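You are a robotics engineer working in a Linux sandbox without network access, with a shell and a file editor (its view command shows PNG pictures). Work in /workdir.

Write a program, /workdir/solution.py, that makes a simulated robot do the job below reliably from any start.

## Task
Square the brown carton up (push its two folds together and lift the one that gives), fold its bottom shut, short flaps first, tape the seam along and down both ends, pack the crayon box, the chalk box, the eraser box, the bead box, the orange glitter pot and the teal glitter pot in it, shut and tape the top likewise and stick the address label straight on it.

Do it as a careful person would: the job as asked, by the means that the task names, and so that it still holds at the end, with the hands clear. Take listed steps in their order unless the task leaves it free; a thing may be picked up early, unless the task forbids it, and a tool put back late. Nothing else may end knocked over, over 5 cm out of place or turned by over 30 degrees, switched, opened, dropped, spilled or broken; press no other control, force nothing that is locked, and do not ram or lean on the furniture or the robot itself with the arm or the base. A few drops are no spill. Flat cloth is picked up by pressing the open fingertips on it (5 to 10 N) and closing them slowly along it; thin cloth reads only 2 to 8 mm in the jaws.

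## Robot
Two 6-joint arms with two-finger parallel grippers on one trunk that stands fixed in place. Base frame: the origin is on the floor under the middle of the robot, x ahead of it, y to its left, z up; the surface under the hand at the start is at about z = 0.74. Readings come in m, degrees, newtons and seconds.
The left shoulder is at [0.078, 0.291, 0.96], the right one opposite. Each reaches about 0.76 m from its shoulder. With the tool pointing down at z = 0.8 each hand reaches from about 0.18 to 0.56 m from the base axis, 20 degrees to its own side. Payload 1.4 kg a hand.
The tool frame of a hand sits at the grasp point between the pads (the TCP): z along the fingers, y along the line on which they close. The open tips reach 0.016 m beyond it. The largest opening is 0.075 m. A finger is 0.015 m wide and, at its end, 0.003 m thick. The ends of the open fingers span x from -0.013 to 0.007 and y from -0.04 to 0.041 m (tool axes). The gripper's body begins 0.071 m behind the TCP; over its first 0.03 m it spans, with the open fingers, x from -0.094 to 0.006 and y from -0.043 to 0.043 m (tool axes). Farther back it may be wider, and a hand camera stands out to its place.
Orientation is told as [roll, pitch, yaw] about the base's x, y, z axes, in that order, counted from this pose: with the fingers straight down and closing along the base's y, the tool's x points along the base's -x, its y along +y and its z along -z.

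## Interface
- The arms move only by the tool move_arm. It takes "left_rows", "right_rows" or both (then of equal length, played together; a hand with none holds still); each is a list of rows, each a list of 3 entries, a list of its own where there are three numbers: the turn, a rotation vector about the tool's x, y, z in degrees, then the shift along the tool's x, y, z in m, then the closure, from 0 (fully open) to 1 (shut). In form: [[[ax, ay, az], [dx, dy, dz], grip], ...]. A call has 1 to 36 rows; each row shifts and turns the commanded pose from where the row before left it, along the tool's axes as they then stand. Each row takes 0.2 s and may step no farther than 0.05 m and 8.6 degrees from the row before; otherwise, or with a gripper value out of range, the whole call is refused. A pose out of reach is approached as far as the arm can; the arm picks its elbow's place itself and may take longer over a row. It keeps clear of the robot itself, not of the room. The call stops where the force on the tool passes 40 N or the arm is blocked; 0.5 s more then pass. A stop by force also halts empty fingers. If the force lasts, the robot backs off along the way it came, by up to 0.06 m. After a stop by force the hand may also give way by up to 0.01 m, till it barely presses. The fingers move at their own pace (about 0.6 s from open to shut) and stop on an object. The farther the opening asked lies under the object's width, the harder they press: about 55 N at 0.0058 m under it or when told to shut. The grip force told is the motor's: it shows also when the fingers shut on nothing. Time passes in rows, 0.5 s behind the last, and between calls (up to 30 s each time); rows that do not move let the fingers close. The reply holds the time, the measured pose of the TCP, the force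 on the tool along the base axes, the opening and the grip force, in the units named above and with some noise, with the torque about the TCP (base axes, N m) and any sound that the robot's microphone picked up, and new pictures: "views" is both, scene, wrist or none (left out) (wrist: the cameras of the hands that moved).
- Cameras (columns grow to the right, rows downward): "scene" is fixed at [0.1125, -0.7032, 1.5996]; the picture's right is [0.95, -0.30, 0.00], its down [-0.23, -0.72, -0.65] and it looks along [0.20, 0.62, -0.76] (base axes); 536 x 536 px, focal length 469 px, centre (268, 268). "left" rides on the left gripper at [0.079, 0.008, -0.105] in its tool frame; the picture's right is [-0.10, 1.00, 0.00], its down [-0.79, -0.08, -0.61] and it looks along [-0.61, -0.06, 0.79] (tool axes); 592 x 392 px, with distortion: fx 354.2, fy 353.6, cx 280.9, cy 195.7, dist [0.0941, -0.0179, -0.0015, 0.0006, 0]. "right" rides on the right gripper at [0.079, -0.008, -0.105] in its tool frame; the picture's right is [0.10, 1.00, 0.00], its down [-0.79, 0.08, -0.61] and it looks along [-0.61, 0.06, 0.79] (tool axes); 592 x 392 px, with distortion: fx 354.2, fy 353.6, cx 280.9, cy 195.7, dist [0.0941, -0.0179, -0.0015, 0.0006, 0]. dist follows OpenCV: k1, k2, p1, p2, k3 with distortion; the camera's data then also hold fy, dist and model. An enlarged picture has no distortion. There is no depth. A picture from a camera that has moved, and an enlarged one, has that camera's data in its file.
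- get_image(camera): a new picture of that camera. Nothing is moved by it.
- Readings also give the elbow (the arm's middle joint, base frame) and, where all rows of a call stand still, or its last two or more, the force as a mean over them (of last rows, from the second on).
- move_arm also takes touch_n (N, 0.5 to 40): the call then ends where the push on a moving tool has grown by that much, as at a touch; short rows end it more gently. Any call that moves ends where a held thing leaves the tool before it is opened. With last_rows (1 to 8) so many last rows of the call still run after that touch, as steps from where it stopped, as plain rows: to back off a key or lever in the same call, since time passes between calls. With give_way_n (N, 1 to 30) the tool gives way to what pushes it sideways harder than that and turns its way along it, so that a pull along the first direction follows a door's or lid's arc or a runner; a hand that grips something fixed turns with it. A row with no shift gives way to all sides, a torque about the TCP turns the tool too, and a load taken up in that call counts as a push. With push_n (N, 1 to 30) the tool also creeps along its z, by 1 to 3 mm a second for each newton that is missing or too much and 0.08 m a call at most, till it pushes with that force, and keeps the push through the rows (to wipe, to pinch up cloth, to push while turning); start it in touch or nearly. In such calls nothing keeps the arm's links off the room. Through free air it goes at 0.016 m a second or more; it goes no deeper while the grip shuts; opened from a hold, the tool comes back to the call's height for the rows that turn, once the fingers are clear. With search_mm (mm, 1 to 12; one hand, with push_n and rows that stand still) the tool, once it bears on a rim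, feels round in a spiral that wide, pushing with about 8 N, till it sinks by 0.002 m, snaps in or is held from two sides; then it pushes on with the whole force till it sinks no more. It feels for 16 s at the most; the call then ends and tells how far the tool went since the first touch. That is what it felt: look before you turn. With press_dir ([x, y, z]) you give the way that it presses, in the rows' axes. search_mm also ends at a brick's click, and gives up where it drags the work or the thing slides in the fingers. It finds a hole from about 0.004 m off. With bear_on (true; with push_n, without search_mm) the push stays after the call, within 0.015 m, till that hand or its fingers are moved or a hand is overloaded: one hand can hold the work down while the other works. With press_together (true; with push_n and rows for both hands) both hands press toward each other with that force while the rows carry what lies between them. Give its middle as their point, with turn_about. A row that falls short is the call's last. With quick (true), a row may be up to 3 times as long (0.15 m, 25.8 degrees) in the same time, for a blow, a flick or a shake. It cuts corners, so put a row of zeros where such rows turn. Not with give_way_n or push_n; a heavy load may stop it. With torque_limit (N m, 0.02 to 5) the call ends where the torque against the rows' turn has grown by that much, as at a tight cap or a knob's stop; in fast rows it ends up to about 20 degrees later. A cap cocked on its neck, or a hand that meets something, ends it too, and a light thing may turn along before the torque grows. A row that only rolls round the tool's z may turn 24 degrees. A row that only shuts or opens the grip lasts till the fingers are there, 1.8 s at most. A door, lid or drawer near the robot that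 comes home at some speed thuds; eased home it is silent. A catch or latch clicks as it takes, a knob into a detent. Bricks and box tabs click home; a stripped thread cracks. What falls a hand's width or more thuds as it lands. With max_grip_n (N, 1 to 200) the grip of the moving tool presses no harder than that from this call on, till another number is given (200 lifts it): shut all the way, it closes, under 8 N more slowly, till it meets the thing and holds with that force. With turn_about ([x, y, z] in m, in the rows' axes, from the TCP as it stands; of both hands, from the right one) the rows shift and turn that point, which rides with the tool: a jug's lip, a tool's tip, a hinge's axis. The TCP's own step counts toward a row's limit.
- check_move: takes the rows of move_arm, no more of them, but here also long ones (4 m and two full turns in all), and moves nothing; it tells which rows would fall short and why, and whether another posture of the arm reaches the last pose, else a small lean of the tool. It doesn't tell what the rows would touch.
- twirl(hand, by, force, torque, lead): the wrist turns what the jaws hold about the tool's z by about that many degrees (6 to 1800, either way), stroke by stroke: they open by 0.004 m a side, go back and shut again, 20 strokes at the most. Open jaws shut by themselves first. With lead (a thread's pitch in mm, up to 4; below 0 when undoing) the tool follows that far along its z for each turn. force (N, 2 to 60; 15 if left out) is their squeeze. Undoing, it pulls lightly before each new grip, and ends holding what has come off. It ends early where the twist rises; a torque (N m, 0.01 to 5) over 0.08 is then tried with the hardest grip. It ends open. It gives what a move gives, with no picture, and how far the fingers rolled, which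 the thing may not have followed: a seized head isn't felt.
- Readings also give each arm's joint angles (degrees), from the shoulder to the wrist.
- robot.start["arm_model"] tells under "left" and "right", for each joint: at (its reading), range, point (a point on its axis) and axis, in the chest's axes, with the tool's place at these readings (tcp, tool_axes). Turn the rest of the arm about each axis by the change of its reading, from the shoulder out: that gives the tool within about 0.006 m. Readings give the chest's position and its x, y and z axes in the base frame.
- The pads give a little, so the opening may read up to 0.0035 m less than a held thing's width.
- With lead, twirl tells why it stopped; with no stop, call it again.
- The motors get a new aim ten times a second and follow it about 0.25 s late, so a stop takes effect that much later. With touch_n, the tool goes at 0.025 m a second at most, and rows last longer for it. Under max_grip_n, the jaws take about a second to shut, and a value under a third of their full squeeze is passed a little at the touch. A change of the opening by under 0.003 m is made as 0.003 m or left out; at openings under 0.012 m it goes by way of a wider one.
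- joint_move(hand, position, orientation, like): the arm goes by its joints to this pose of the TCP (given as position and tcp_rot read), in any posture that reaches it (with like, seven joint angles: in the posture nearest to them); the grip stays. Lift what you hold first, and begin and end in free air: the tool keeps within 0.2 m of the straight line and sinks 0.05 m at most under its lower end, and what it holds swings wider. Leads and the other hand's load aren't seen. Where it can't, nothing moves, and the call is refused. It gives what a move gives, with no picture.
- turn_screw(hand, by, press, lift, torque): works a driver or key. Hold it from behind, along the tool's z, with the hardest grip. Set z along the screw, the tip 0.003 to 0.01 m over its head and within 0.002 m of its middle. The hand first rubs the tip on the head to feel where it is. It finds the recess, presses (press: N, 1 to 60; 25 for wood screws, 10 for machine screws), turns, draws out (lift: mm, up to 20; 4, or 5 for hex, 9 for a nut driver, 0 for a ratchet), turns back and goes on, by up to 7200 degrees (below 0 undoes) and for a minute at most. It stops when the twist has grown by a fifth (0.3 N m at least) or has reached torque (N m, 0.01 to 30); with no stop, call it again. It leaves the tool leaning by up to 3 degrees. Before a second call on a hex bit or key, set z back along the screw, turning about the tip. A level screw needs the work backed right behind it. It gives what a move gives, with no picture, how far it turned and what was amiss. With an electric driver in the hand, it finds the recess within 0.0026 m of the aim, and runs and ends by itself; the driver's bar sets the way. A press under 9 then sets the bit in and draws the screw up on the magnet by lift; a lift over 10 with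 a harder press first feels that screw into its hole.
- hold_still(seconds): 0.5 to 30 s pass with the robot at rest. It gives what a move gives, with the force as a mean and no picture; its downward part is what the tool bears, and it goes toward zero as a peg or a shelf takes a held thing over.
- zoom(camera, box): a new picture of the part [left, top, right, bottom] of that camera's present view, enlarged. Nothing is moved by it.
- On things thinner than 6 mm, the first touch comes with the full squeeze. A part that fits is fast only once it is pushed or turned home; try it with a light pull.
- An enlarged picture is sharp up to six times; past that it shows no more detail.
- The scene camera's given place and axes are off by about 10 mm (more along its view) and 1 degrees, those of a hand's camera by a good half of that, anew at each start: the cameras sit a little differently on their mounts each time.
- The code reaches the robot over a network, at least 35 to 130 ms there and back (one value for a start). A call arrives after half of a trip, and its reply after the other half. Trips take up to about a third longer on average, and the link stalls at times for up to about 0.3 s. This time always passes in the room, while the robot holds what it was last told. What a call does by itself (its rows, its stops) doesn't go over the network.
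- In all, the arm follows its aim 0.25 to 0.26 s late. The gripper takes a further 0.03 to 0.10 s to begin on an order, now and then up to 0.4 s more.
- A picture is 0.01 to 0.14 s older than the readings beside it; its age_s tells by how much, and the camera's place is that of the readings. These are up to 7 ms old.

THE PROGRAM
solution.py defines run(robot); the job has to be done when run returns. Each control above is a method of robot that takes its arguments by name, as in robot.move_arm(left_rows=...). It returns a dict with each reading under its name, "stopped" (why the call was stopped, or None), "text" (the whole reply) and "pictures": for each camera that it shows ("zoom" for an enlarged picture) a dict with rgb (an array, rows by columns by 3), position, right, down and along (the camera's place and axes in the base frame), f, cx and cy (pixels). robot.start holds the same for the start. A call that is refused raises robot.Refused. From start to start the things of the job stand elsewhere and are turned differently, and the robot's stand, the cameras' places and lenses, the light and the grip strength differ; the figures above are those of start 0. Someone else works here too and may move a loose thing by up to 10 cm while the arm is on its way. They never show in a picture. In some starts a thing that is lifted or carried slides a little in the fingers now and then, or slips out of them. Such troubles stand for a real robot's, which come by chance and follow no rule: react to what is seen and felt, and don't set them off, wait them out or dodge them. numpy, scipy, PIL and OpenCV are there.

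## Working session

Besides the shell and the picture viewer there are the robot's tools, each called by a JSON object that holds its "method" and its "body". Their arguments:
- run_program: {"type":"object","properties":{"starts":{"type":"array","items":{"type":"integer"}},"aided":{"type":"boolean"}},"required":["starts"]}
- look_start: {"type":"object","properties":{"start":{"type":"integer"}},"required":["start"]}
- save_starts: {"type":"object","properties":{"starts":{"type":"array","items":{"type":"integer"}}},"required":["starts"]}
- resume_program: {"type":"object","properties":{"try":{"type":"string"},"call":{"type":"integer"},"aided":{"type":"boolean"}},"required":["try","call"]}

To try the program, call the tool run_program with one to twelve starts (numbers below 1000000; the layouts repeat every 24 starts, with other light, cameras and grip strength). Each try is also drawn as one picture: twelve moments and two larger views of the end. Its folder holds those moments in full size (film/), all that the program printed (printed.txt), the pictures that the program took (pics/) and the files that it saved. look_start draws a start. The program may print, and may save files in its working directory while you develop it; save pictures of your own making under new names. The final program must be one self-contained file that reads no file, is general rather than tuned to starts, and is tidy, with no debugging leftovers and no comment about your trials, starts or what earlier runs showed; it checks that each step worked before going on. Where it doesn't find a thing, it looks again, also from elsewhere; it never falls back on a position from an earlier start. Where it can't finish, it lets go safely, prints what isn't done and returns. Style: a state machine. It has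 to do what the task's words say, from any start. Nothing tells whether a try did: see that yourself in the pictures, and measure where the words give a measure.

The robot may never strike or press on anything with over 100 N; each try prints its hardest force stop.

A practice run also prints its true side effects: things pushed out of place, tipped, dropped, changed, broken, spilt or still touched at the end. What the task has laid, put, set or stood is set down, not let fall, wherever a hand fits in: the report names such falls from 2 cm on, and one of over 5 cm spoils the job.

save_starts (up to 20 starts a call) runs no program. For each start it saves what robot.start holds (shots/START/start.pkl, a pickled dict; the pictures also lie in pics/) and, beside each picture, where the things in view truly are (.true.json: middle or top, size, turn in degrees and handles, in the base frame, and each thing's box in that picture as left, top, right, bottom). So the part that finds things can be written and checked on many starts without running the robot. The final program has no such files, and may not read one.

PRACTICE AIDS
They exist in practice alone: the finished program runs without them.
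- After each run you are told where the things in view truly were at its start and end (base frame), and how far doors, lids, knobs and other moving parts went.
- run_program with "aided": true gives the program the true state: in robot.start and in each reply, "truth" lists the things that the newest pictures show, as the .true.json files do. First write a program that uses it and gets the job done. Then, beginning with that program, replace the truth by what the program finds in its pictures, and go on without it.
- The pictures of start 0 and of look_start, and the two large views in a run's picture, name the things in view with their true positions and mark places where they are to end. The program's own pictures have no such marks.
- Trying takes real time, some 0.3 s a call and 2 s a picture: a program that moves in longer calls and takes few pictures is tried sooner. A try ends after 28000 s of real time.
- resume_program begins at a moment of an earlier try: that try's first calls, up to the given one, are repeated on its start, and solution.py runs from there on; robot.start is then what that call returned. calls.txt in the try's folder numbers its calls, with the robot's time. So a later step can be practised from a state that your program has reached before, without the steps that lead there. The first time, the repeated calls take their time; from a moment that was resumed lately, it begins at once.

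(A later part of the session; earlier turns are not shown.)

View /workdir/tmp/m.png

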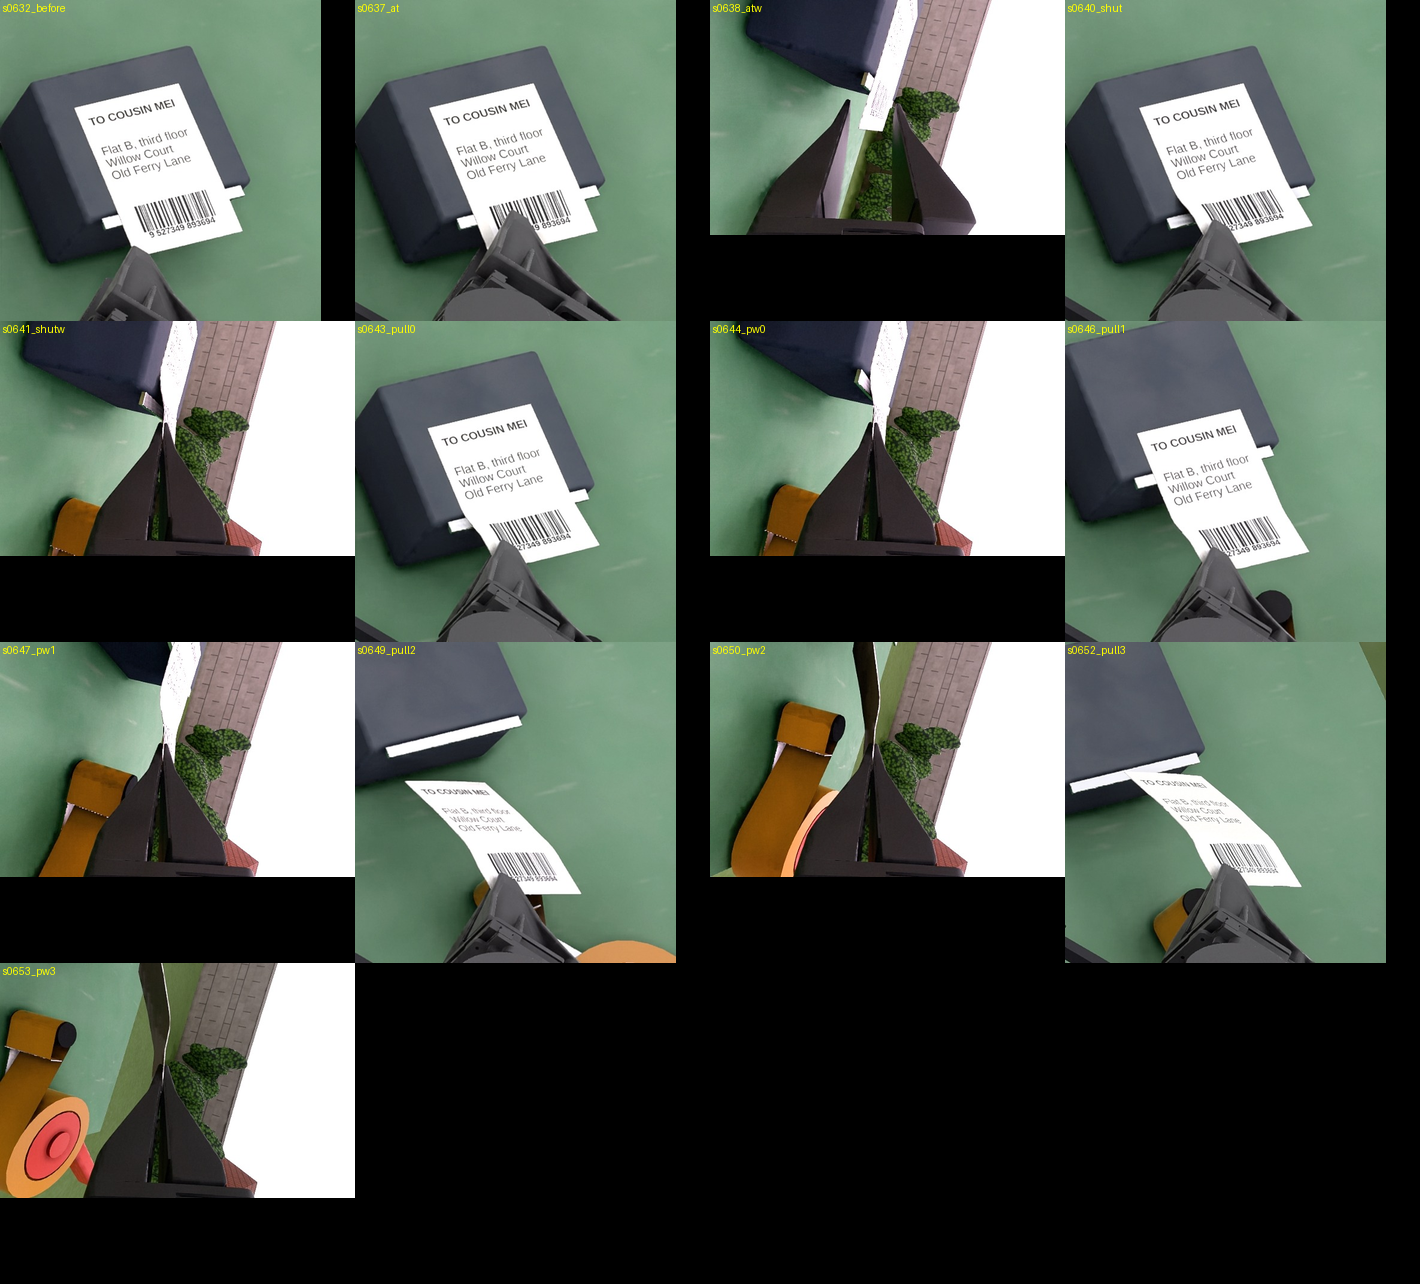

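```bash
cd /workdir && cat > dev/t7.py <<'E'
from off import *
b=fake_body(); W=standing(.484,-.048,-39,upper=SHUT,lower=SHUT)
def grip(phi,flip): return tip_at(vec(0,-np.clip(phi/40,-1,1)*.022,0),rot(Z,phi)@axes(X,y=flip*Z))
phis=range(-75,76,15); print(' '*16,ints(phis))
for turn in (0,180):
  L=W.pose@level(0,-.032,.0483,turn)
  for be,x,z in ((20,-.042,.012),(35,-.04,.018),(50,-.036,.025),(35,-.012,.075),(60,.015,.095)):
    for flip in (1,-1):
        H=L@Pose(vec(x,0,z),rot(Y,be))
        print('%3d %2d %5.3f %2d'%(turn,be,z,flip),ints(b.ease('right',stack([H@grip(p,flip) for p in phis]),[TABLE_TOP],width=0.01,touched=[W.hull]).clip(-9,99)))
E
cd dev && python3 t7.py
```

```text
                 (-75,-60,-45,-30,-15,0,15,30,45,60,75)
  0 20 0.012  1 (-9,-9,-9,-9,-9,-9,-9,-9,-4,-9,-9)
  0 20 0.012 -1 (-9,-9,-9,-9,-9,10,10,11,9,-6,-9)
  0 35 0.018  1 (-9,-9,-9,-9,-9,-9,-9,-9,-9,-6,-9)
  0 35 0.018 -1 (-9,-9,-9,-9,-9,22,25,27,23,14,-9)
  0 50 0.025  1 (-9,-9,-9,-9,-9,-9,-9,-9,-9,-9,-9)
  0 50 0.025 -1 (-9,-9,-9,-9,-9,21,37,43,36,24,2)
  0 35 0.075  1 (-9,-9,-9,-9,-9,-9,-9,-9,-8,-3,-3)
  0 35 0.075 -1 (-9,-9,-9,-9,-9,20,27,35,36,24,9)
  0 60 0.095  1 (-9,-9,-9,-9,-9,-9,-9,-9,-9,-9,-9)
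  0 60 0.095 -1 (-9,-9,-9,-9,-9,12,30,42,50,36,26)
180 20 0.012  1 (13,1,1,-9,-9,-9,-9,-9,-9,-9,-9)
180 20 0.012 -1 (-8,-9,-9,-8,-9,-9,-9,-9,-9,-9,-9)
180 35 0.018  1 (17,9,11,0,-9,-9,-9,-9,-9,-9,-9)
180 35 0.018 -1 (-9,-9,-9,-9,-9,-9,-9,-9,-9,-9,-9)
180 50 0.025  1 (22,19,22,19,-9,-9,-9,-9,-9,-9,-9)
180 50 0.025 -1 (-9,-9,-9,-9,-9,-9,-9,-9,-9,-9,-9)
180 35 0.075  1 (20,11,11,3,-9,-9,-9,-9,-9,-9,-9)
180 35 0.075 -1 (-9,-9,-9,-9,-9,-9,-9,-9,-9,-9,-9)
180 60 0.095  1 (32,29,32,26,-1,-9,-9,-9,-9,-9,-9)
180 60 0.095 -1 (-9,-9,-9,-9,-9,-9,-9,-9,-9,-9,-9)
```

```bash
cd /workdir && cat > dev/x51.py <<'E'
def lab(tag,at,F,size=.14):
    snap(tag,at,size); t=SPY.truth['address label']; log('    label',t['call'],ints(1000*F.local(vec(*t['centre']))),'yaw %.1f'%wrap(t['yaw']+90-F.yaw,180),'tilt',t['tilt'],ints(1000*(vec(*t['foot_top_z'])-F.p[2])))
def grip(phi,flip): return tip_at(vec(0,-np.clip(phi/40,-1,1)*.022,0),rot(Z,phi)@axes(X,y=flip*Z))
def experiment(job, body, state):
    C=job.C; L=C.pose@level(0,-.032,.0483,180); G=grip(-50,1); arm=body.right
    H=lambda x,z,be: L@Pose(vec(x,0,z),rot(Y,be))@G
    arm.carry(G.inverse(),vec((.04,0,-.02,.045),(.08,0,-.05,.045)))
    body.travel('right',H(-.02,.14,45)); body.settle('right'); arm.carry()
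    for be in (25,60,45):
        body.move(right=H(-.02,.13,be)); body.settle('right'); body.wait(.5); lab('hang%d'%be,L.p+.06*Z,L); log('    tip',ints(1000*L.local(arm.tip)))
    peek(body,'left',L.p+.07*Z,L.R@vec(0,-1,.2),'side',150,(.22,.26,.3))
    checkpoint('hover')
E
dev/b.sh dev/x51.py runs/082_start14/ck_0653_pulled.pkl
```

```text
resume: runs/082_start14/ck_0653_pulled.pkl
```

{"method": "resume_program", "body": {"try": "082_start14", "call": 653, "aided": true}}

```text
start 14: the program ran to its end; ended at 1127 s after 26 calls; force stops 0; side effects: mailing label is still touched; picture: runs/083_start14/film.png
truly, at the start (base frame, m): brown carton middle [0.458, 0.111, 0.742], turned -97.0 degrees; crayon box middle [0.397, 0.357, 0.75], turned -139.0 degrees; brown carton inside top [0.419, 0.116, 0.818], turned -97.0 degrees; chalk box middle [0.515, 0.395, 0.752], turned -133.0 degrees; eraser box middle [0.652, 0.281, 0.754], turned -88.0 degrees; bead box middle [0.668, 0.488, 0.755], turned 157.0 degrees; orange glitter pot middle [0.612, 0.379, 0.761], turned -89.0 degrees; teal glitter pot middle [0.458, 0.507, 0.761], turned 27.0 degrees; address label middle [0.58, -0.406, 0.815], turned -89.0 degrees; brown carton back bottom flap middle [0.357, -0.027, 0.751], turned to 0.0 degrees (shut 90.0, open 0.0); brown carton back wall middle [0.44, -0.037, 0.751], turned to 178.0 degrees (shut 90.0, open 0.0); brown carton front bottom flap middle [0.375, 0.122, 0.742], turned to 0.0 degrees (shut 90.0, open 0.0); brown carton left bottom flap middle [0.383, 0.151, 0.748], turned to 0.0 degrees (shut 90.0, open 0.0); brown carton left wall middle [0.462, 0.141, 0.748], turned to 2.0 degrees (shut 90.0, open 0.0); brown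 carton back top flap middle [0.523, -0.048, 0.751], turned to 0.0 degrees (shut 90.0, open 0.0); brown carton front top flap middle [0.542, 0.101, 0.742], turned to 0.0 degrees (shut 90.0, open 0.0)
truly, at the end (base frame, m): brown carton middle [0.435, -0.108, 0.787], turned 141.0 degrees; address label middle [0.461, -0.075, 0.924], turned 43.0 degrees; brown carton back top flap middle [0.509, -0.019, 0.833], turned to 90.3 degrees (shut 90.0, open 0.0); brown carton right top flap middle [0.431, -0.005, 0.829], turned to 90.0 degrees (shut 90.0, open 0.0); brown carton front top flap middle [0.459, -0.078, 0.833], turned to 90.2 degrees (shut 90.0, open 0.0); brown carton left top flap middle [0.537, -0.092, 0.829], turned to 90.0 degrees (shut 90.0, open 0.0); brown carton back wall middle [0.533, 0.011, 0.787], turned to 89.9 degrees (shut 90.0, open 0.0); brown carton right wall middle [0.401, 0.019, 0.787], turned to 90.1 degrees (shut 90.0, open 0.0); brown carton left wall middle [0.567, -0.116, 0.787], turned to 90.1 degrees (shut 90.0, open 0.0); label feeder middle [0.606, -0.406, 0.777], turned -89.0 degrees; leaflet middle [0.859, -0.026, 0.873], turned -79.0 degrees; red tape gun middle [0.316, -0.5, 0.769], turned 48.0 degrees
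truly, parts that move: brown carton back bottom flap turns from 90 (shut) to 0 (open) degrees: 0 at the start, 0 to 0 on the way, 0 at the end; brown carton back wall turns from 90 (shut) to 0 (open) degrees: 178 at the start, 89.9 to 178 on the way, 89.9 at the end; brown carton front bottom flap turns from 90 (shut) to 0 (open) degrees: 0 at the start, 0 to 0 on the way, 0 at the end; brown carton left bottom flap turns from 90 (shut) to 0 (open) degrees: 0 at the start, 0 to 0 on the way, 0 at the end; brown carton left wall turns from 90 (shut) to 0 (open) degrees: 2 at the start, 2 to 90.1 on the way, 90.1 at the end; brown carton back top flap turns from 90 (shut) to 0 (open) degrees: 0 at the start, 0 to 90.3 on the way, 90.3 at the end; brown carton front top flap turns from 90 (shut) to 0 (open) degrees: 0 at the start, 0 to 90.2 on the way, 90.2 at the end; brown carton left top flap turns from 90 (shut) to 0 (open) degrees: 90 at the start, 90 to 90 on the way, 90 at the end
```

```bash
cd /workdir && dev/l.sh 4 0.7
```

```text
/workdir/runs/083_start14
   #663 hang25 
    label 663 (12,6,91) yaw -6.0 tilt 41 (54,129)
    tip (-20,23,125)
   #669 hang60 
    label 669 (-8,3,86) yaw -7.0 tilt 67 (34,139)
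    tip (-19,21,131)
   #675 hang45 
    label 675 (0,3,88) yaw -7.0 tilt 56 (40,135)
    tip (-21,21,129)
== hover #679 t1127 wall 48
end #679 t1127 wall 48
```

View /workdir/tmp/m.png

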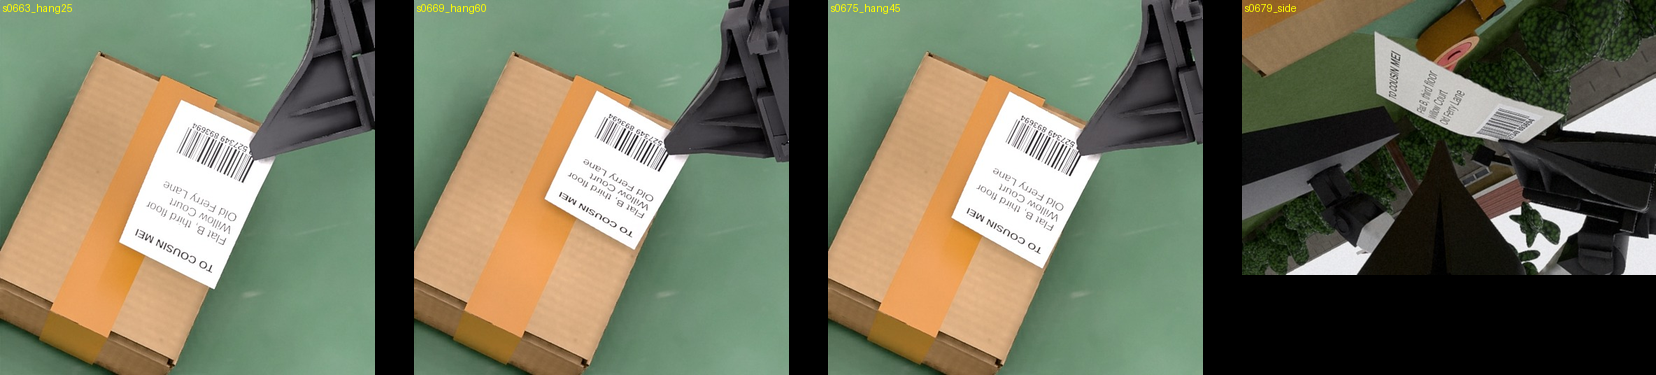

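```bash
cd /workdir && cat > dev/x52.py <<'E'
def lab(tag,at,F,size=.14):
    snap(tag,at,size); t=SPY.truth['address label']; log('    label',t['call'],ints(1000*F.local(vec(*t['centre']))),'yaw %.1f'%wrap(t['yaw']+90-F.yaw,180),'tilt',t['tilt'],ints(1000*(vec(*t['foot_top_z'])-F.p[2])),'tip',ints(1000*F.local(SPY.job.body.right.tip)))
def grip(phi,flip): return tip_at(vec(0,-np.clip(phi/40,-1,1)*.022,0),rot(Z,phi)@axes(X,y=flip*Z))
def experiment(job, body, state):
    C=job.C; L=C.pose@level(0,-.03,.0483,180); G=grip(-50,1); arm=body.right
    H=lambda a,be,up=0,r=.101: L@Pose(vec(.057-r*cos(a),0,r*sin(a)+up),rot(Y,be))@Pose(np.zeros(3),rot(Z,0))@G2
    G2=Pose(G.p,G.R).turned(rot(Z,5),G@TIP)
    body.park('left')
    body.move(right=H(48,30,.012)); body.settle('right'); lab('hover',L.p+.03*Z,L)
    for a in (48,38,26,16,9):
        body.move(right=H(a,30,0,.101-.001*(a<20)),speed=.04); body.settle('right',tries=1); lab('lay%d'%a,L.p+.03*Z,L)
    checkpoint('laid')
    pt=L@vec(.015,-.005,.001)
    R=body.attitude('left',[pt+.03*Z,pt],[TABLE_TOP],[C.hull],[arm.q])
    body.approach('left',tip_at(pt+.03*Z,R),1,0); body.move(left=[tip_at(pt,R),-6*Z],speed=.05); lab('pin',L.p,L)
    body.move(right=[closure(.016)]*3); lab('open',L.p,L); keep(body.look('right'),'openw')
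    P=arm.aimed
    for k,d in enumerate((.012,.04)):
        body.move(right=P.shifted(L.R@vec(-d,d*.6,.3*d)),speed=.04); lab('off%d'%k,L.p,L)
    keep(body.look('right'),'offw')
    checkpoint('released')
E
dev/b.sh dev/x52.py runs/083_start14/ck_0679_hover.pkl
```

```text
resume: runs/083_start14/ck_0679_hover.pkl
```

{"method": "resume_program", "body": {"try": "083_start14", "call": 679, "aided": true}}

```text
start 14: the program ran to its end; ended at 1160 s after 31 calls; force stops 0; side effects: mailing label is still touched; picture: runs/084_start14/film.png
truly, at the start (base frame, m): brown carton middle [0.458, 0.111, 0.742], turned -97.0 degrees; crayon box middle [0.397, 0.357, 0.75], turned -139.0 degrees; brown carton inside top [0.419, 0.116, 0.818], turned -97.0 degrees; chalk box middle [0.515, 0.395, 0.752], turned -133.0 degrees; eraser box middle [0.652, 0.281, 0.754], turned -88.0 degrees; bead box middle [0.668, 0.488, 0.755], turned 157.0 degrees; orange glitter pot middle [0.612, 0.379, 0.761], turned -89.0 degrees; teal glitter pot middle [0.458, 0.507, 0.761], turned 27.0 degrees; address label middle [0.58, -0.406, 0.815], turned -89.0 degrees; brown carton back bottom flap middle [0.357, -0.027, 0.751], turned to 0.0 degrees (shut 90.0, open 0.0); brown carton back wall middle [0.44, -0.037, 0.751], turned to 178.0 degrees (shut 90.0, open 0.0); brown carton front bottom flap middle [0.375, 0.122, 0.742], turned to 0.0 degrees (shut 90.0, open 0.0); brown carton left bottom flap middle [0.383, 0.151, 0.748], turned to 0.0 degrees (shut 90.0, open 0.0); brown carton left wall middle [0.462, 0.141, 0.748], turned to 2.0 degrees (shut 90.0, open 0.0); brown carton back top flap middle [0.523, -0.048, 0.751], turned to 0.0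 degrees (shut 90.0, open 0.0); brown carton front top flap middle [0.542, 0.101, 0.742], turned to 0.0 degrees (shut 90.0, open 0.0)
truly, at the end (base frame, m): brown carton middle [0.436, -0.109, 0.787], turned 141.0 degrees; address label middle [0.461, -0.077, 0.836], turned 56.0 degrees; brown carton front top flap middle [0.46, -0.079, 0.833], turned to 90.2 degrees (shut 90.0, open 0.0); brown carton right top flap middle [0.431, -0.006, 0.829], turned to 89.9 degrees (shut 90.0, open 0.0); brown carton back top flap middle [0.509, -0.019, 0.833], turned to 90.2 degrees (shut 90.0, open 0.0); brown carton left top flap middle [0.538, -0.092, 0.829], turned to 89.9 degrees (shut 90.0, open 0.0); brown carton right wall middle [0.401, 0.018, 0.787], turned to 90.1 degrees (shut 90.0, open 0.0); brown carton left wall middle [0.568, -0.116, 0.787], turned to 90.1 degrees (shut 90.0, open 0.0); brown carton back wall middle [0.533, 0.011, 0.787], turned to 89.9 degrees (shut 90.0, open 0.0); label feeder middle [0.606, -0.406, 0.777], turned -89.0 degrees; red tape gun middle [0.316, -0.5, 0.769], turned 48.0 degrees; leaflet middle [0.859, -0.026, 0.873], turned -79.0 degrees
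truly, parts that move: brown carton back bottom flap turns from 90 (shut) to 0 (open) degrees: 0 at the start, 0 to 0 on the way, 0 at the end; brown carton back wall turns from 90 (shut) to 0 (open) degrees: 178 at the start, 89.9 to 178 on the way, 89.9 at the end; brown carton front bottom flap turns from 90 (shut) to 0 (open) degrees: 0 at the start, 0 to 90 on the way, 90 at the end; brown carton left bottom flap turns from 90 (shut) to 0 (open) degrees: 0 at the start, 0 to 0 on the way, 0 at the end; brown carton left wall turns from 90 (shut) to 0 (open) degrees: 2 at the start, 2 to 90.1 on the way, 90.1 at the end; brown carton back top flap turns from 90 (shut) to 0 (open) degrees: 0 at the start, 0 to 90.3 on the way, 90.2 at the end; brown carton front top flap turns from 90 (shut) to 0 (open) degrees: 0 at the start, 0 to 90.2 on the way, 90.2 at the end; brown carton left top flap turns from 90 (shut) to 0 (open) degrees: 90 at the start, 89.9 to 90 on the way, 89.9 at the end
```

```bash
cd /workdir && dev/l.sh 4 0.6
```

```text
/workdir/runs/084_start14
   #684 hover 
    label 684 (20,9,52) yaw -2.0 tilt 44 (11,92) tip (-11,22,87)
   #687 lay48 
    label 687 (23,7,34) yaw -0.0 tilt 39 (-3,71) tip (-10,22,66)
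   #689 lay38 
    label 689 (14,7,33) yaw 2.0 tilt 38 (-3,68) tip (-21,23,63)
   #692 lay26 
    label 692 (6,6,23) yaw 3.0 tilt 26 (-3,49) tip (-35,22,44)
   #694 lay16 
    label 694 (4,7,15) yaw 3.0 tilt 16 (-2,32) tip (-39,23,27)
   #696 lay9 
    label 696 (3,6,8) yaw 4.0 tilt 1 (-2,19) tip (-41,22,15)
== laid #696 t1145 wall 34
  attitude left (28,30,30) (31,-26,-91)
   #702 pin 
    label 702 (2,7,8) yaw 5.0 tilt 0 (-3,18) tip (-42,22,13)
   #704 open 
    label 704 (0,6,3) yaw 5.0 tilt 0 (-3,8) tip (-46,19,12)
   #707 off0  Fb:90
    label 707 (0,6,3) yaw 5.0 tilt 0 (-3,9) tip (-55,30,18)
   #709 off1  Fb:90
    label 709 (0,7,-1) yaw 5.0 tilt 0 (-3,1) tip (-82,48,28)
== released #710 t1160 wall 73
end #710 t1160 wall 73
```

View /workdir/tmp/m.png

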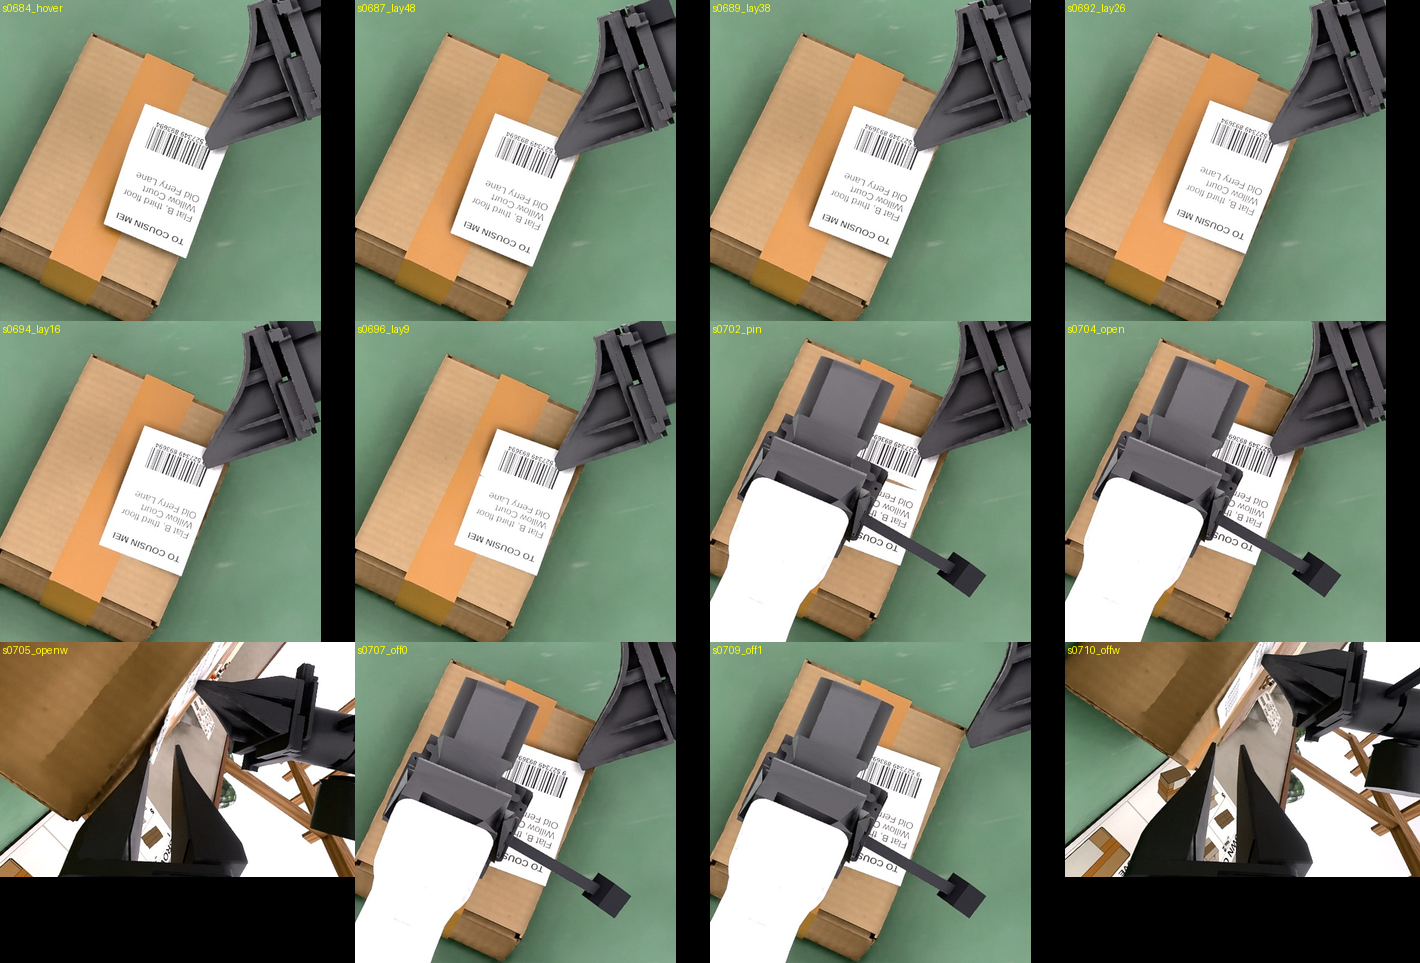

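```bash
cd /workdir && cat > dev/x53.py <<'E'
def lab(tag,at,F,size=.14):
    snap(tag,at,size); t=SPY.truth['address label']; log('    label',t['call'],ints(1000*F.local(vec(*t['centre']))),'yaw %.1f'%wrap(t['yaw']+90-F.yaw,180),'tilt',t['tilt'],ints(1000*(vec(*t['foot_top_z'])-F.p[2])),'tip',ints(1000*F.local(SPY.job.body.right.tip)),ints(1000*F.local(SPY.job.body.left.tip)))
def grip(phi,flip): return tip_at(vec(0,-np.clip(phi/40,-1,1)*.022,0),rot(Z,phi)@axes(X,y=flip*Z))
def experiment(job, body, state):
    C=job.C; L=C.pose@level(0,-.03,.0483,180); G=grip(-50,1); arm=body.right
    H=lambda a,be,up=0,r=.101,fix=BASE: L@fix@Pose(vec(.057-r*cos(a),0,r*sin(a)+up),rot(Y,be))@G
    body.park('left')
    body.move(right=H(48,30,.012)); body.settle('right')
    body.move(right=[H(a,30) for a in (48,38,26,18)],speed=.04); body.settle('right',tries=1); lab('lay',L.p+.03*Z,L)
    for k,fix in enumerate((level(0,-.008,0,0),level(0,-.008,0,8),level(0,-.008,0,0))):
        body.move(right=H(18,30,fix=fix),speed=.03); body.settle('right',tries=1); lab('fix%d'%k,L.p+.03*Z,L)
    body.move(right=H(10,30,fix=fix),speed=.04)
    pt=L@vec(.035,0,.001)
    R=body.attitude('left',[pt+.03*Z,pt],[TABLE_TOP],[C.hull],[arm.q])
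    body.approach('left',tip_at(pt+.03*Z,R),1,0); body.move(left=[tip_at(pt,R),-7*Z],speed=.05); lab('pin',L.p,L)
    body.move(right=[closure(.016)]*3); body.move(right=arm.aimed.shifted(L.R@vec(-.04,.024,.012)),speed=.04); body.park('right'); lab('off',L.p,L)
    for y in (0,-.024,.024):
        a,b=L@vec(.045,y,.001),L@vec(-.045,y,.001)
        body.move(left=[(body.left.aimed.shifted(.015*Z),FREE),tip_at(a+.015*Z,R)]); body.move(left=[tip_at(a,R),-7*Z],speed=.05); arms('down',['left'])
        body.move(left=(tip_at(b,R),-7*Z-2.5*L.R[:,0]),speed=.05); log('   end',ints(1000*L.local(body.left.tip)))
    body.move(left=(body.left.aimed.shifted(.03*Z),FREE)); body.park('left'); lab('done',L.p,L)
    peek(body,'right',L.p,L.R@vec(0,1,.15),'side',130)
    checkpoint('smoothed')
E
dev/b.sh dev/x53.py runs/083_start14/ck_0679_hover.pkl
```

```text
resume: runs/083_start14/ck_0679_hover.pkl
```

{"method": "resume_program", "body": {"try": "083_start14", "call": 679, "aided": true}}

```text
start 14: the program ran to its end; ended at 1170 s after 30 calls; force stops 0; side effects: mailing label is still touched; picture: runs/085_start14/film.png
truly, at the start (base frame, m): brown carton middle [0.458, 0.111, 0.742], turned -97.0 degrees; crayon box middle [0.397, 0.357, 0.75], turned -139.0 degrees; brown carton inside top [0.419, 0.116, 0.818], turned -97.0 degrees; chalk box middle [0.515, 0.395, 0.752], turned -133.0 degrees; eraser box middle [0.652, 0.281, 0.754], turned -88.0 degrees; bead box middle [0.668, 0.488, 0.755], turned 157.0 degrees; orange glitter pot middle [0.612, 0.379, 0.761], turned -89.0 degrees; teal glitter pot middle [0.458, 0.507, 0.761], turned 27.0 degrees; address label middle [0.58, -0.406, 0.815], turned -89.0 degrees; brown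 carton back bottom flap middle [0.357, -0.027, 0.751], turned to 0.0 degrees (shut 90.0, open 0.0); brown carton back wall middle [0.44, -0.037, 0.751], turned to 178.0 degrees (shut 90.0, open 0.0); brown carton front bottom flap middle [0.375, 0.122, 0.742], turned to 0.0 degrees (shut 90.0, open 0.0); brown carton left bottom flap middle [0.383, 0.151, 0.748], turned to 0.0 degrees (shut 90.0, open 0.0); brown carton left wall middle [0.462, 0.141, 0.748], turned to 2.0 degrees (shut 90.0, open 0.0); brown carton back top flap middle [0.523, -0.048, 0.751], turned to 0.0 degrees (shut 90.0, open 0.0); brown carton front top flap middle [0.542, 0.101, 0.742], turned to 0.0 degrees (shut 90.0, open 0.0)
truly, at the end (base frame, m): brown carton middle [0.428, -0.107, 0.787], turned 140.0 degrees; address label middle [0.479, -0.068, 0.835], turned 48.0 degrees; brown carton right top flap middle [0.425, -0.004, 0.829], turned to 89.9 degrees (shut 90.0, open 0.0); brown carton front top flap middle [0.453, -0.078, 0.833], turned to 90.2 degrees (shut 90.0, open 0.0); brown carton back top flap middle [0.503, -0.019, 0.833], turned to 90.2 degrees (shut 90.0, open 0.0); brown carton right wall middle [0.396, 0.021, 0.787], turned to 90.1 degrees (shut 90.0, open 0.0); brown carton left top flap middle [0.531, -0.092, 0.829], turned to 89.9 degrees (shut 90.0, open 0.0); brown carton back wall middle [0.528, 0.011, 0.787], turned to 89.9 degrees (shut 90.0, open 0.0); brown carton left wall middle [0.56, -0.117, 0.787], turned to 90.1 degrees (shut 90.0, open 0.0); red tape gun middle [0.316, -0.5, 0.769], turned 48.0 degrees; label feeder middle [0.606, -0.406, 0.777], turned -89.0 degrees; leaflet middle [0.859, -0.026, 0.873], turned -79.0 degrees
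truly, parts that move: brown carton back bottom flap turns from 90 (shut) to 0 (open) degrees: 0 at the start, 0 to 0 on the way, 0 at the end; brown carton back wall turns from 90 (shut) to 0 (open) degrees: 178 at the start, 89.9 to 178 on the way, 89.9 at the end; brown carton front bottom flap turns from 90 (shut) to 0 (open) degrees: 0 at the start, 0 to 0 on the way, 0 at the end; brown carton left bottom flap turns from 90 (shut) to 0 (open) degrees: 0 at the start, 0 to 0 on the way, 0 at the end; brown carton left wall turns from 90 (shut) to 0 (open) degrees: 2 at the start, 2 to 90.1 on the way, 90.1 at the end; brown carton back top flap turns from 90 (shut) to 0 (open) degrees: 0 at the start, 0 to 90.3 on the way, 90.2 at the end; brown carton front top flap turns from 90 (shut) to 0 (open) degrees: 0 at the start, 0 to 90.2 on the way, 90.2 at the end; brown carton right top flap turns from 90 (shut) to 0 (open) degrees: 90 at the start, 89.9 to 90 on the way, 89.9 at the end
failed: .py", line 609, in move
    raise Trouble(f"the {hand} arm cannot reach")
<run_path>.Trouble: the left arm cannot reach
```

```bash
cd /workdir && dev/l.sh 4 0.6
```

```text
/workdir/runs/085_start14
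   #687 lay 
    label 687 (0,2,17) yaw -2.0 tilt 20 (-3,37) tip (-41,22,33) (570,-355,94)
   #690 fix0 
    label 690 (-2,-7,16) yaw -3.0 tilt 18 (-2,35) tip (-42,12,31) (570,-355,94)
   #693 fix1 
    label 693 (1,-2,18) yaw 6.0 tilt 21 (-3,38) tip (-39,12,34) (570,-355,94)
   #696 fix2 
    label 696 (-1,-10,15) yaw -2.0 tilt 16 (-2,31) tip (-42,11,27) (570,-355,94)
  attitude left (21,22,22) (10,-18,-98)
   #703 pin 
    label 703 (-5,-11,11) yaw -3.0 tilt 9 (-2,23) tip (-47,10,19) (45,3,1)
   #707 off 
    label 707 (-9,-11,-2) yaw -3.0 tilt 0 (-3,-2) tip (-134,523,92) (45,3,1)
#709 t1170 down l (425,-43,838) e(-5,0,0) r(0,1,0) f(1,-2,-11) w0 F13 L(10,9,-10)
Traceback (most recent call last):
  File "solution.py", line 1771, in run
    experiment(job, job.body, state)
    ~~~~~~~~~~^^^^^^^^^^^^^^^^^^^^^^
  File "solution.py", line 1834, in experiment
    body.move(left=(tip_at(b,R),-7*Z-2.5*L.R[:,0]),speed=.05); log('   end',ints(1000*L.local(body.left.tip)))
    ~~~~~~~~~^^^^^^^^^^^^^^^^^^^^^^^^^^^^^^^^^^^^^^^^^^^^^^^^
  File "solution.py", line 609, in move
    raise Trouble(f"the {hand} arm cannot reach")
<run_path>.Trouble: the left arm cannot reach

end #709 t1170 wall 83
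```

View /workdir/tmp/m.png

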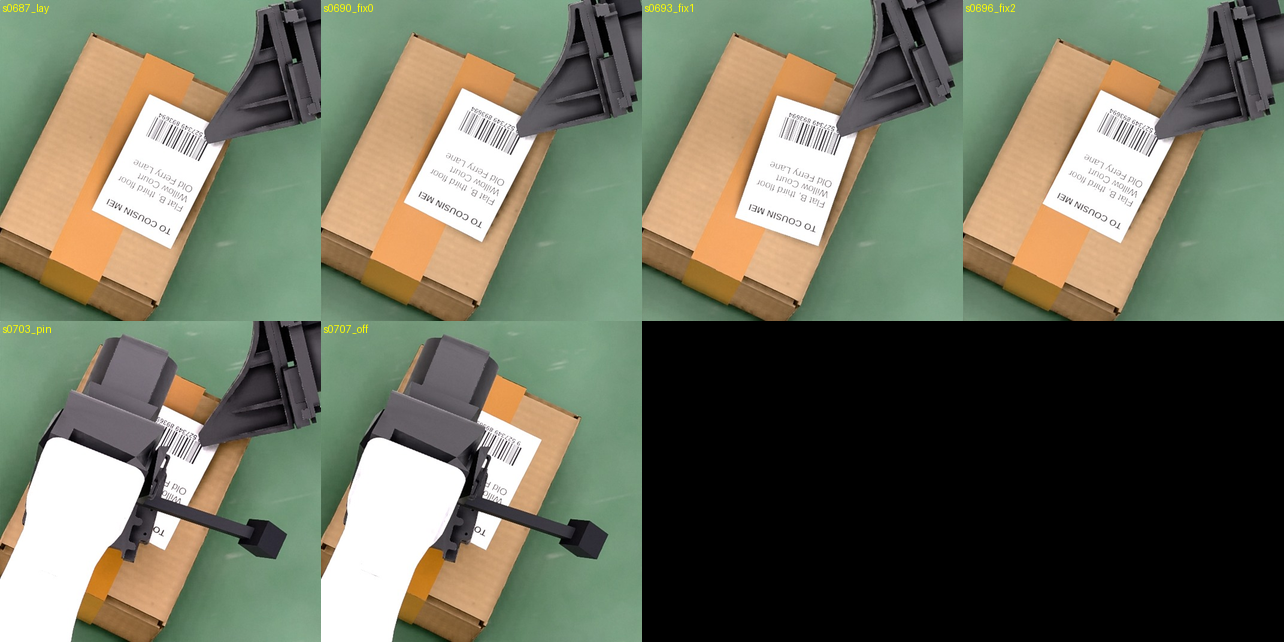

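```bash
cd /workdir
cat > src/g6_label.py <<'E'


# ---------------------------------------------------------------- the label
#
# The label's frame: x from the end that stands out of the feeder to the other, z up.

LABEL = vec(.114, .076)
LABEL_HEIGHT, FREE_LENGTH = TABLE + .075, .101
LAYING = (48, 38, 28, 18, 10)


def feeder_under(label):
    return block(label, (-.033, -.06, -.075), (.085, .06, -.001))


def put_finger(body, hand, points, carton, force, partners):
    """Press shut fingertips on the lid at the first of these points; give tool axes that suit them all."""
    arm = body.arms[hand]
    R = body.attitude(hand, [points[0] + .03 * Z, *points[::-1]], [TABLE_TOP] + body.surroundings, [carton.hull], partners)
    if arm.force.any():
        body.move(**{hand: [FREE, arm.aimed.shifted(.04 * Z)]}, speed=.08)
    body.approach(hand, tip_at(points[0] + .025 * Z, R), 1, 0)
    body.move(**{hand: [tip_at(points[0], R), -force * Z]}, speed=.05)
    return R


class Labelling:
    """The right hand pinches the label's free end, draws it off, and lays it from its other end on."""

    def __init__(self, body, label, carton):
        self.body, self.label, self.carton = body, label, carton
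        options = [(bearing, flip, dip, turn) for bearing in range(-75, 76, 5) for flip in (1, -1)
                   for dip in (15, 20, 25, 30, 35) for turn in (0, 180)]
        picks, lays = [], []
        for option in options:
            self.choose(*option)
            picks.append([drawn_back(self.pinch, .04), self.pinch, self.drawn(.1)])
            lays.append([self.pose(LAYING[0], .012), self.pose(LAYING[-1])])
        others = [TABLE_TOP] + [thing for name, thing in body.things.items() if name not in ("carton", "feeder")]
        rooms = np.c_[body.easiest("right", picks, others + [carton.hull], width=.016, touched=[feeder_under(label)]),
                      body.easiest("right", lays, others + [feeder_under(label)], width=.01, touched=[carton.hull])]
        best = np.argmin(crowding(rooms, 14) + [.6 * dip + .05 * abs(bearing) for bearing, _, dip, _ in options])
        self.choose(*options[best])
        self.room = rooms[best].min()
        log("  label", options[best], ints(rooms[best]))

    def choose(self, bearing, flip, dip, turn):
        """The fingers' bearing and dip at the feeder, which of them is on top, and the label's way round on the lid."""
        spot, flat = vec(-.045, -.021 * np.clip(bearing / 40, -1, 1), 0), axes(X, y=flip * Z)
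        self.pinch = self.label @ tip_at(spot, rot(Z, bearing) @ rot(Y, dip) @ flat)
        self.grip = tip_at(spot * Y, rot(Z, angle_of(cos(bearing), sin(bearing) * cos(dip))) @ flat)
        self.place = self.aim = self.carton.pose @ level(0, -.028, HINGE_HEIGHT[LEFT] + SKIN, turn)

    def drawn(self, distance):
        return self.pinch.shifted(distance * (.3 * Z - self.label.R[:, 0]))

    def pose(self, slope, above=0.0):
        """The hand while the label slopes down to its place on the lid."""
        held = vec(LABEL[0] / 2 - FREE_LENGTH * cos(slope), 0, FREE_LENGTH * sin(slope) + above)
        return self.aim @ Pose(held, rot(Y, 30)) @ self.grip

    def take(self):
        body = self.body
        body.approach("right", self.pinch, closure(.024), .04)
        body.move(right=self.pinch, speed=.05)
        body.settle("right")
        body.move(right=[1] * 4)
        body.move(right=[self.drawn(.05), self.drawn(.1)], speed=.04)
        body.move(right=self.drawn(.1).shifted(.08 * Z), speed=.08)
        body.right.carry(self.grip.inverse(), vec((.04, 0, -.02, .045), (.08, 0, -.045, .045)))

    def bring(self):
        self.body.travel("right", self.pose(LAYING[0], .05), pace=.7)
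        self.body.right.carry()
        self.lower()

    def lower(self):
        """Until the far end just lies on the lid, where it does not stick yet."""
        self.body.move(right=self.pose(LAYING[0], .012), speed=.08)
        self.body.settle("right")
        self.body.move(right=[self.pose(slope) for slope in LAYING[:3]], speed=.04)
        self.body.settle("right", tries=1)

    def correct(self, seen):
        """Lift it off again and lay it so that what is seen comes to its place."""
        self.body.move(right=self.pose(LAYING[1], .012), speed=.04)
        self.aim = self.place @ seen.inverse() @ self.aim
        self.lower()

    def stick(self):
        body, place = self.body, self.place
        body.move(right=[self.pose(slope) for slope in LAYING[3:]], speed=.04)
        put_finger(body, "left", [place @ vec(.028, 0, .001)], self.carton, 7, [body.right.q])
        body.move(right=[closure(.016)] * 3)
        away = unit(-body.right.aimed.R[:, 2] * vec(1, 1, 0) - place.R[:, 0])
        body.move(right=body.right.aimed.shifted(.045 * away + .012 * Z), speed=.04)

    def smooth(self):
        """The left hand holds the carton while the right one strokes the label down, from the middle line out."""
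        body = self.body
        strokes = [[self.place @ vec(x, y, .001) for x in (.048, -.048)] for y in (0, -.025, .025)]
        put_finger(body, "left", [self.carton.pose @ vec(0, .055, HINGE_HEIGHT[LEFT] + SKIN)], self.carton, 10,
                   [body.right.q])
        R = put_finger(body, "right", [point for stroke in strokes for point in stroke], self.carton, 6, [body.left.q])
        for k, (start, end) in enumerate(strokes):
            if k:
                body.move(right=[tip_at(start + .015 * Z, R), tip_at(start, R), -6 * Z], speed=.08)
            body.move(right=(tip_at(end, R), 2 * unit(end - start) - 6 * Z), speed=.06); log("   stroke", ints(1000 * self.place.local(body.right.tip)))
            body.move(right=(tip_at(end + .015 * Z, R), FREE), speed=.08)
        body.move(left=[FREE, body.left.aimed.shifted(.04 * Z)], speed=.08)
E
python3 - <<'E'
import re
p='/workdir/src/g3_tape.py'; s=open(p).read()
old=s[s.index("        point = self.seam @ vec(0, -.06, .002)"):]
new='''        ways = stack([self.pose(*key) for key in ((-.02, .012, 20), (.04, .012, 35), (.09, .012, 48), (.12, .01, 52), (.12, -.045, 52))])
        put_finger(self.body, "left", [self.seam @ vec(0, -.06, .002)], carton, 18, self.arm.angles(ways))
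'''
s=s.replace(old,new).replace('''        body = self.body
        ways = stack''','''        ways = stack''')
open(p,'w').write(s)
E
cat > dev/x54.py <<'E'
def lab(tag,at,F,size=.14):
    snap(tag,at,size); t=SPY.truth['address label']; log('    label',t['call'],ints(1000*F.local(vec(*t['centre']))),'yaw %.1f'%wrap(t['yaw']+90-F.yaw,180),'tilt',t['tilt'],ints(1000*(vec(*t['foot_top_z'])-F.p[2])))
def experiment(job, body, state):
    C=job.C; body.things['carton']=C=C._replace(upper=SHUT); body.things['gun']=block(job.rest,(-.155,-.065,0),(.155,.065,.06))
    body.things['card']=block(BASE,(.75,-.4,.7),(1.2,.2,1.08))
    L=level(.58,-.406,.815,1); body.things['feeder']=feeder_under(L)
    A=Labelling(body,L,C); A.take(); lab('taken',L.p,L); A.bring(); lab('laid',A.place.p,A.place)
    A.correct(A.place@level(0,.004,0,3)); lab('corrected',A.place.p,A.place)
    A.stick(); A.smooth(); body.park('left','right'); lab('done',A.place.p,A.place)
    checkpoint('labelled')
    peek(body,'right',A.place.p,C.pose.R@vec(0,-1,.15),'side',130)
    body.things.pop('gun'); take_gun(body,job.rest,AHEAD); lay_gun(body,job.home.shifted(-.015*Y)); body.things['gun']=block(job.home,(-.155,-.065,0),(.155,.065,.06)); body.park('right'); snap('end'); gun_true()
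E
dev/b.sh dev/x54.py runs/080_start14/ck_0627_taped.pkl
```

```text
resume: runs/080_start14/ck_0627_taped.pkl
```

{"method": "resume_program", "body": {"try": "080_start14", "call": 627, "aided": true}}

```text
start 14: the program ran to its end; ended at 1141 s after 40 calls; force stops 0; side effects: mailing label is still touched; mailing back top is still touched; picture: runs/086_start14/film.png
truly, at the start (base frame, m): brown carton middle [0.458, 0.111, 0.742], turned -97.0 degrees; crayon box middle [0.397, 0.357, 0.75], turned -139.0 degrees; brown carton inside top [0.419, 0.116, 0.818], turned -97.0 degrees; chalk box middle [0.515, 0.395, 0.752], turned -133.0 degrees; eraser box middle [0.652, 0.281, 0.754], turned -88.0 degrees; bead box middle [0.668, 0.488, 0.755], turned 157.0 degrees; orange glitter pot middle [0.612, 0.379, 0.761], turned -89.0 degrees; teal glitter pot middle [0.458, 0.507, 0.761], turned 27.0 degrees; address label middle [0.58, -0.406, 0.815], turned -89.0 degrees; brown carton back bottom flap middle [0.357, -0.027, 0.751], turned to 0.0 degrees (shut 90.0, open 0.0); brown carton back wall middle [0.44, -0.037, 0.751], turned to 178.0 degrees (shut 90.0, open 0.0); brown carton front bottom flap middle [0.375, 0.122, 0.742], turned to 0.0 degrees (shut 90.0, open 0.0); brown carton left bottom flap middle [0.383, 0.151, 0.748], turned to 0.0 degrees (shut 90.0, open 0.0); brown carton left wall middle [0.462, 0.141, 0.748], turned to 2.0 degrees (shut 90.0, open 0.0); brown carton back top flap middle [0.523, -0.048, 0.751], turned to 0.0 degrees (shut 90.0, open 0.0); brown carton front top flap middle [0.542, 0.101, 0.742], turned to 0.0 degrees (shut 90.0, open 0.0)
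truly, at the end (base frame, m): brown carton middle [0.432, -0.106, 0.787], turned 140.0 degrees; orange glitter pot middle [0.398, -0.016, 0.768], turned -111.0 degrees; address label middle [0.473, -0.073, 0.844], turned -131.0 degrees; brown carton back top flap middle [0.507, -0.018, 0.833], turned to 90.2 degrees (shut 90.0, open 0.0); brown carton right top flap middle [0.429, -0.003, 0.829], turned to 89.9 degrees (shut 90.0, open 0.0); brown carton front top flap middle [0.457, -0.077, 0.833], turned to 90.2 degrees (shut 90.0, open 0.0); brown carton back wall middle [0.531, 0.012, 0.787], turned to 89.9 degrees (shut 90.0, open 0.0); brown carton right wall middle [0.4, 0.021, 0.787], turned to 90.1 degrees (shut 90.0, open 0.0); brown carton left top flap middle [0.535, -0.091, 0.829], turned to 89.9 degrees (shut 90.0, open 0.0); brown carton left wall middle [0.564, -0.115, 0.787], turned to 90.1 degrees (shut 90.0, open 0.0); leaflet middle [0.859, -0.026, 0.873], turned -79.0 degrees; label feeder middle [0.605, -0.406, 0.777], turned -89.0 degrees; red tape gun middle [0.316, -0.5, 0.769], turned 48.0 degrees
truly, parts that move: brown carton back bottom flap turns from 90 (shut) to 0 (open) degrees: 0 at the start, 0 to 0 on the way, 0 at the end; brown carton back wall turns from 90 (shut) to 0 (open) degrees: 178 at the start, 89.9 to 178 on the way, 89.9 at the end; brown carton front bottom flap turns from 90 (shut) to 0 (open) degrees: 0 at the start, 0 to 0 on the way, 0 at the end; brown carton left bottom flap turns from 90 (shut) to 0 (open) degrees: 0 at the start, 0 to 0 on the way, 0 at the end; brown carton left wall turns from 90 (shut) to 0 (open) degrees: 2 at the start, 2 to 90.1 on the way, 90.1 at the end; brown carton back top flap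 turns from 90 (shut) to 0 (open) degrees: 0 at the start, 0 to 90.3 on the way, 90.2 at the end; brown carton front top flap turns from 90 (shut) to 0 (open) degrees: 0 at the start, 0 to 90.2 on the way, 90.2 at the end; brown carton left top flap turns from 90 (shut) to 0 (open) degrees: 90 at the start, 89.9 to 90 on the way, 89.9 at the end
failed: se Trouble(f"the {hand} arm is held up: {self.interrupted}")
<run_path>.Trouble: the right arm is held up: out of reach
```

```bash
cd /workdir && dev/l.sh 4 0.6
```

```text
/workdir/runs/086_start14
  label (0, -1, 30, 0) (13,18)
   #636 taken 
    label 636 (-107,4,85) yaw 1.0 tilt 41 (49,121)
   #643 laid 
    label 643 (16,0,23) yaw -0.0 tilt 27 (-2,49)
   #651 corrected 
    label 651 (15,-1,21) yaw -3.0 tilt 24 (-2,44)
  attitude left (14,14,-11) (7,-40,-91)
  #657 t1121 move_arm !!  left hand out of reach, approached as far as the arm can: row 5 (row 5: the arm would meet the other arm; short by 0.016 m and 3.0 degrees)
  #659 t1123 move_arm !!  right hand out of reach, approached as far as the arm can: row 1 (row 1: the arm would meet the other arm; short by 0.013 m and 1.0 degrees)
  attitude left (16,18,18) (-13,-73,-67)
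  attitude right (25,27,22,36,31,31,27,26) (20,7,-98)
  #665 t1136 move_arm !!  right hand out of reach, approached as far as the arm can: row 1 (row 1: the arm would meet the other arm; short by 0.006 m and 1.0 degrees)
  #666 t1138 move_arm !!  right hand out of reach, approached as far as the arm can: row 1 (row 1: the arm would meet the other arm; short by 0.017 m and 1.0 degrees)
  #667 t1141 move_arm !!  right hand out of reach, approached as far as the arm can: row 1 (row 1: the arm would meet the other arm; short by 0.026 m and 2.0 degrees)
Traceback (most recent call last):
  File "solution.py", line 1876, in run
    experiment(job, job.body, state)
    ~~~~~~~~~~^^^^^^^^^^^^^^^^^^^^^^
  File "solution.py", line 1928, in experiment
    A.stick(); A.smooth(); body.park('left','right'); lab('done',A.place.p,A.place)
               ~~~~~~~~^^
  File "solution.py", line 1733, in smooth
    R = put_finger(body, "right", [point for stroke in strokes for point in stroke], self.carton, 6, [body.left.q])
  File "solution.py", line 1651, in put_finger
    body.approach(hand, tip_at(points[0] + .025 * Z, R), 1, 0)
    ~~~~~~~~~~~~~^^^^^^^^^^^^^^^^^^^^^^^^^^^^^^^^^^^^^^^^^^^^^
  File "solution.py", line 815, in approach
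    raise Trouble(f"the {hand} arm is held up: {self.interrupted}")
<run_path>.Trouble: the right arm is held up: out of reach

end #667 t1141 wall 140
```

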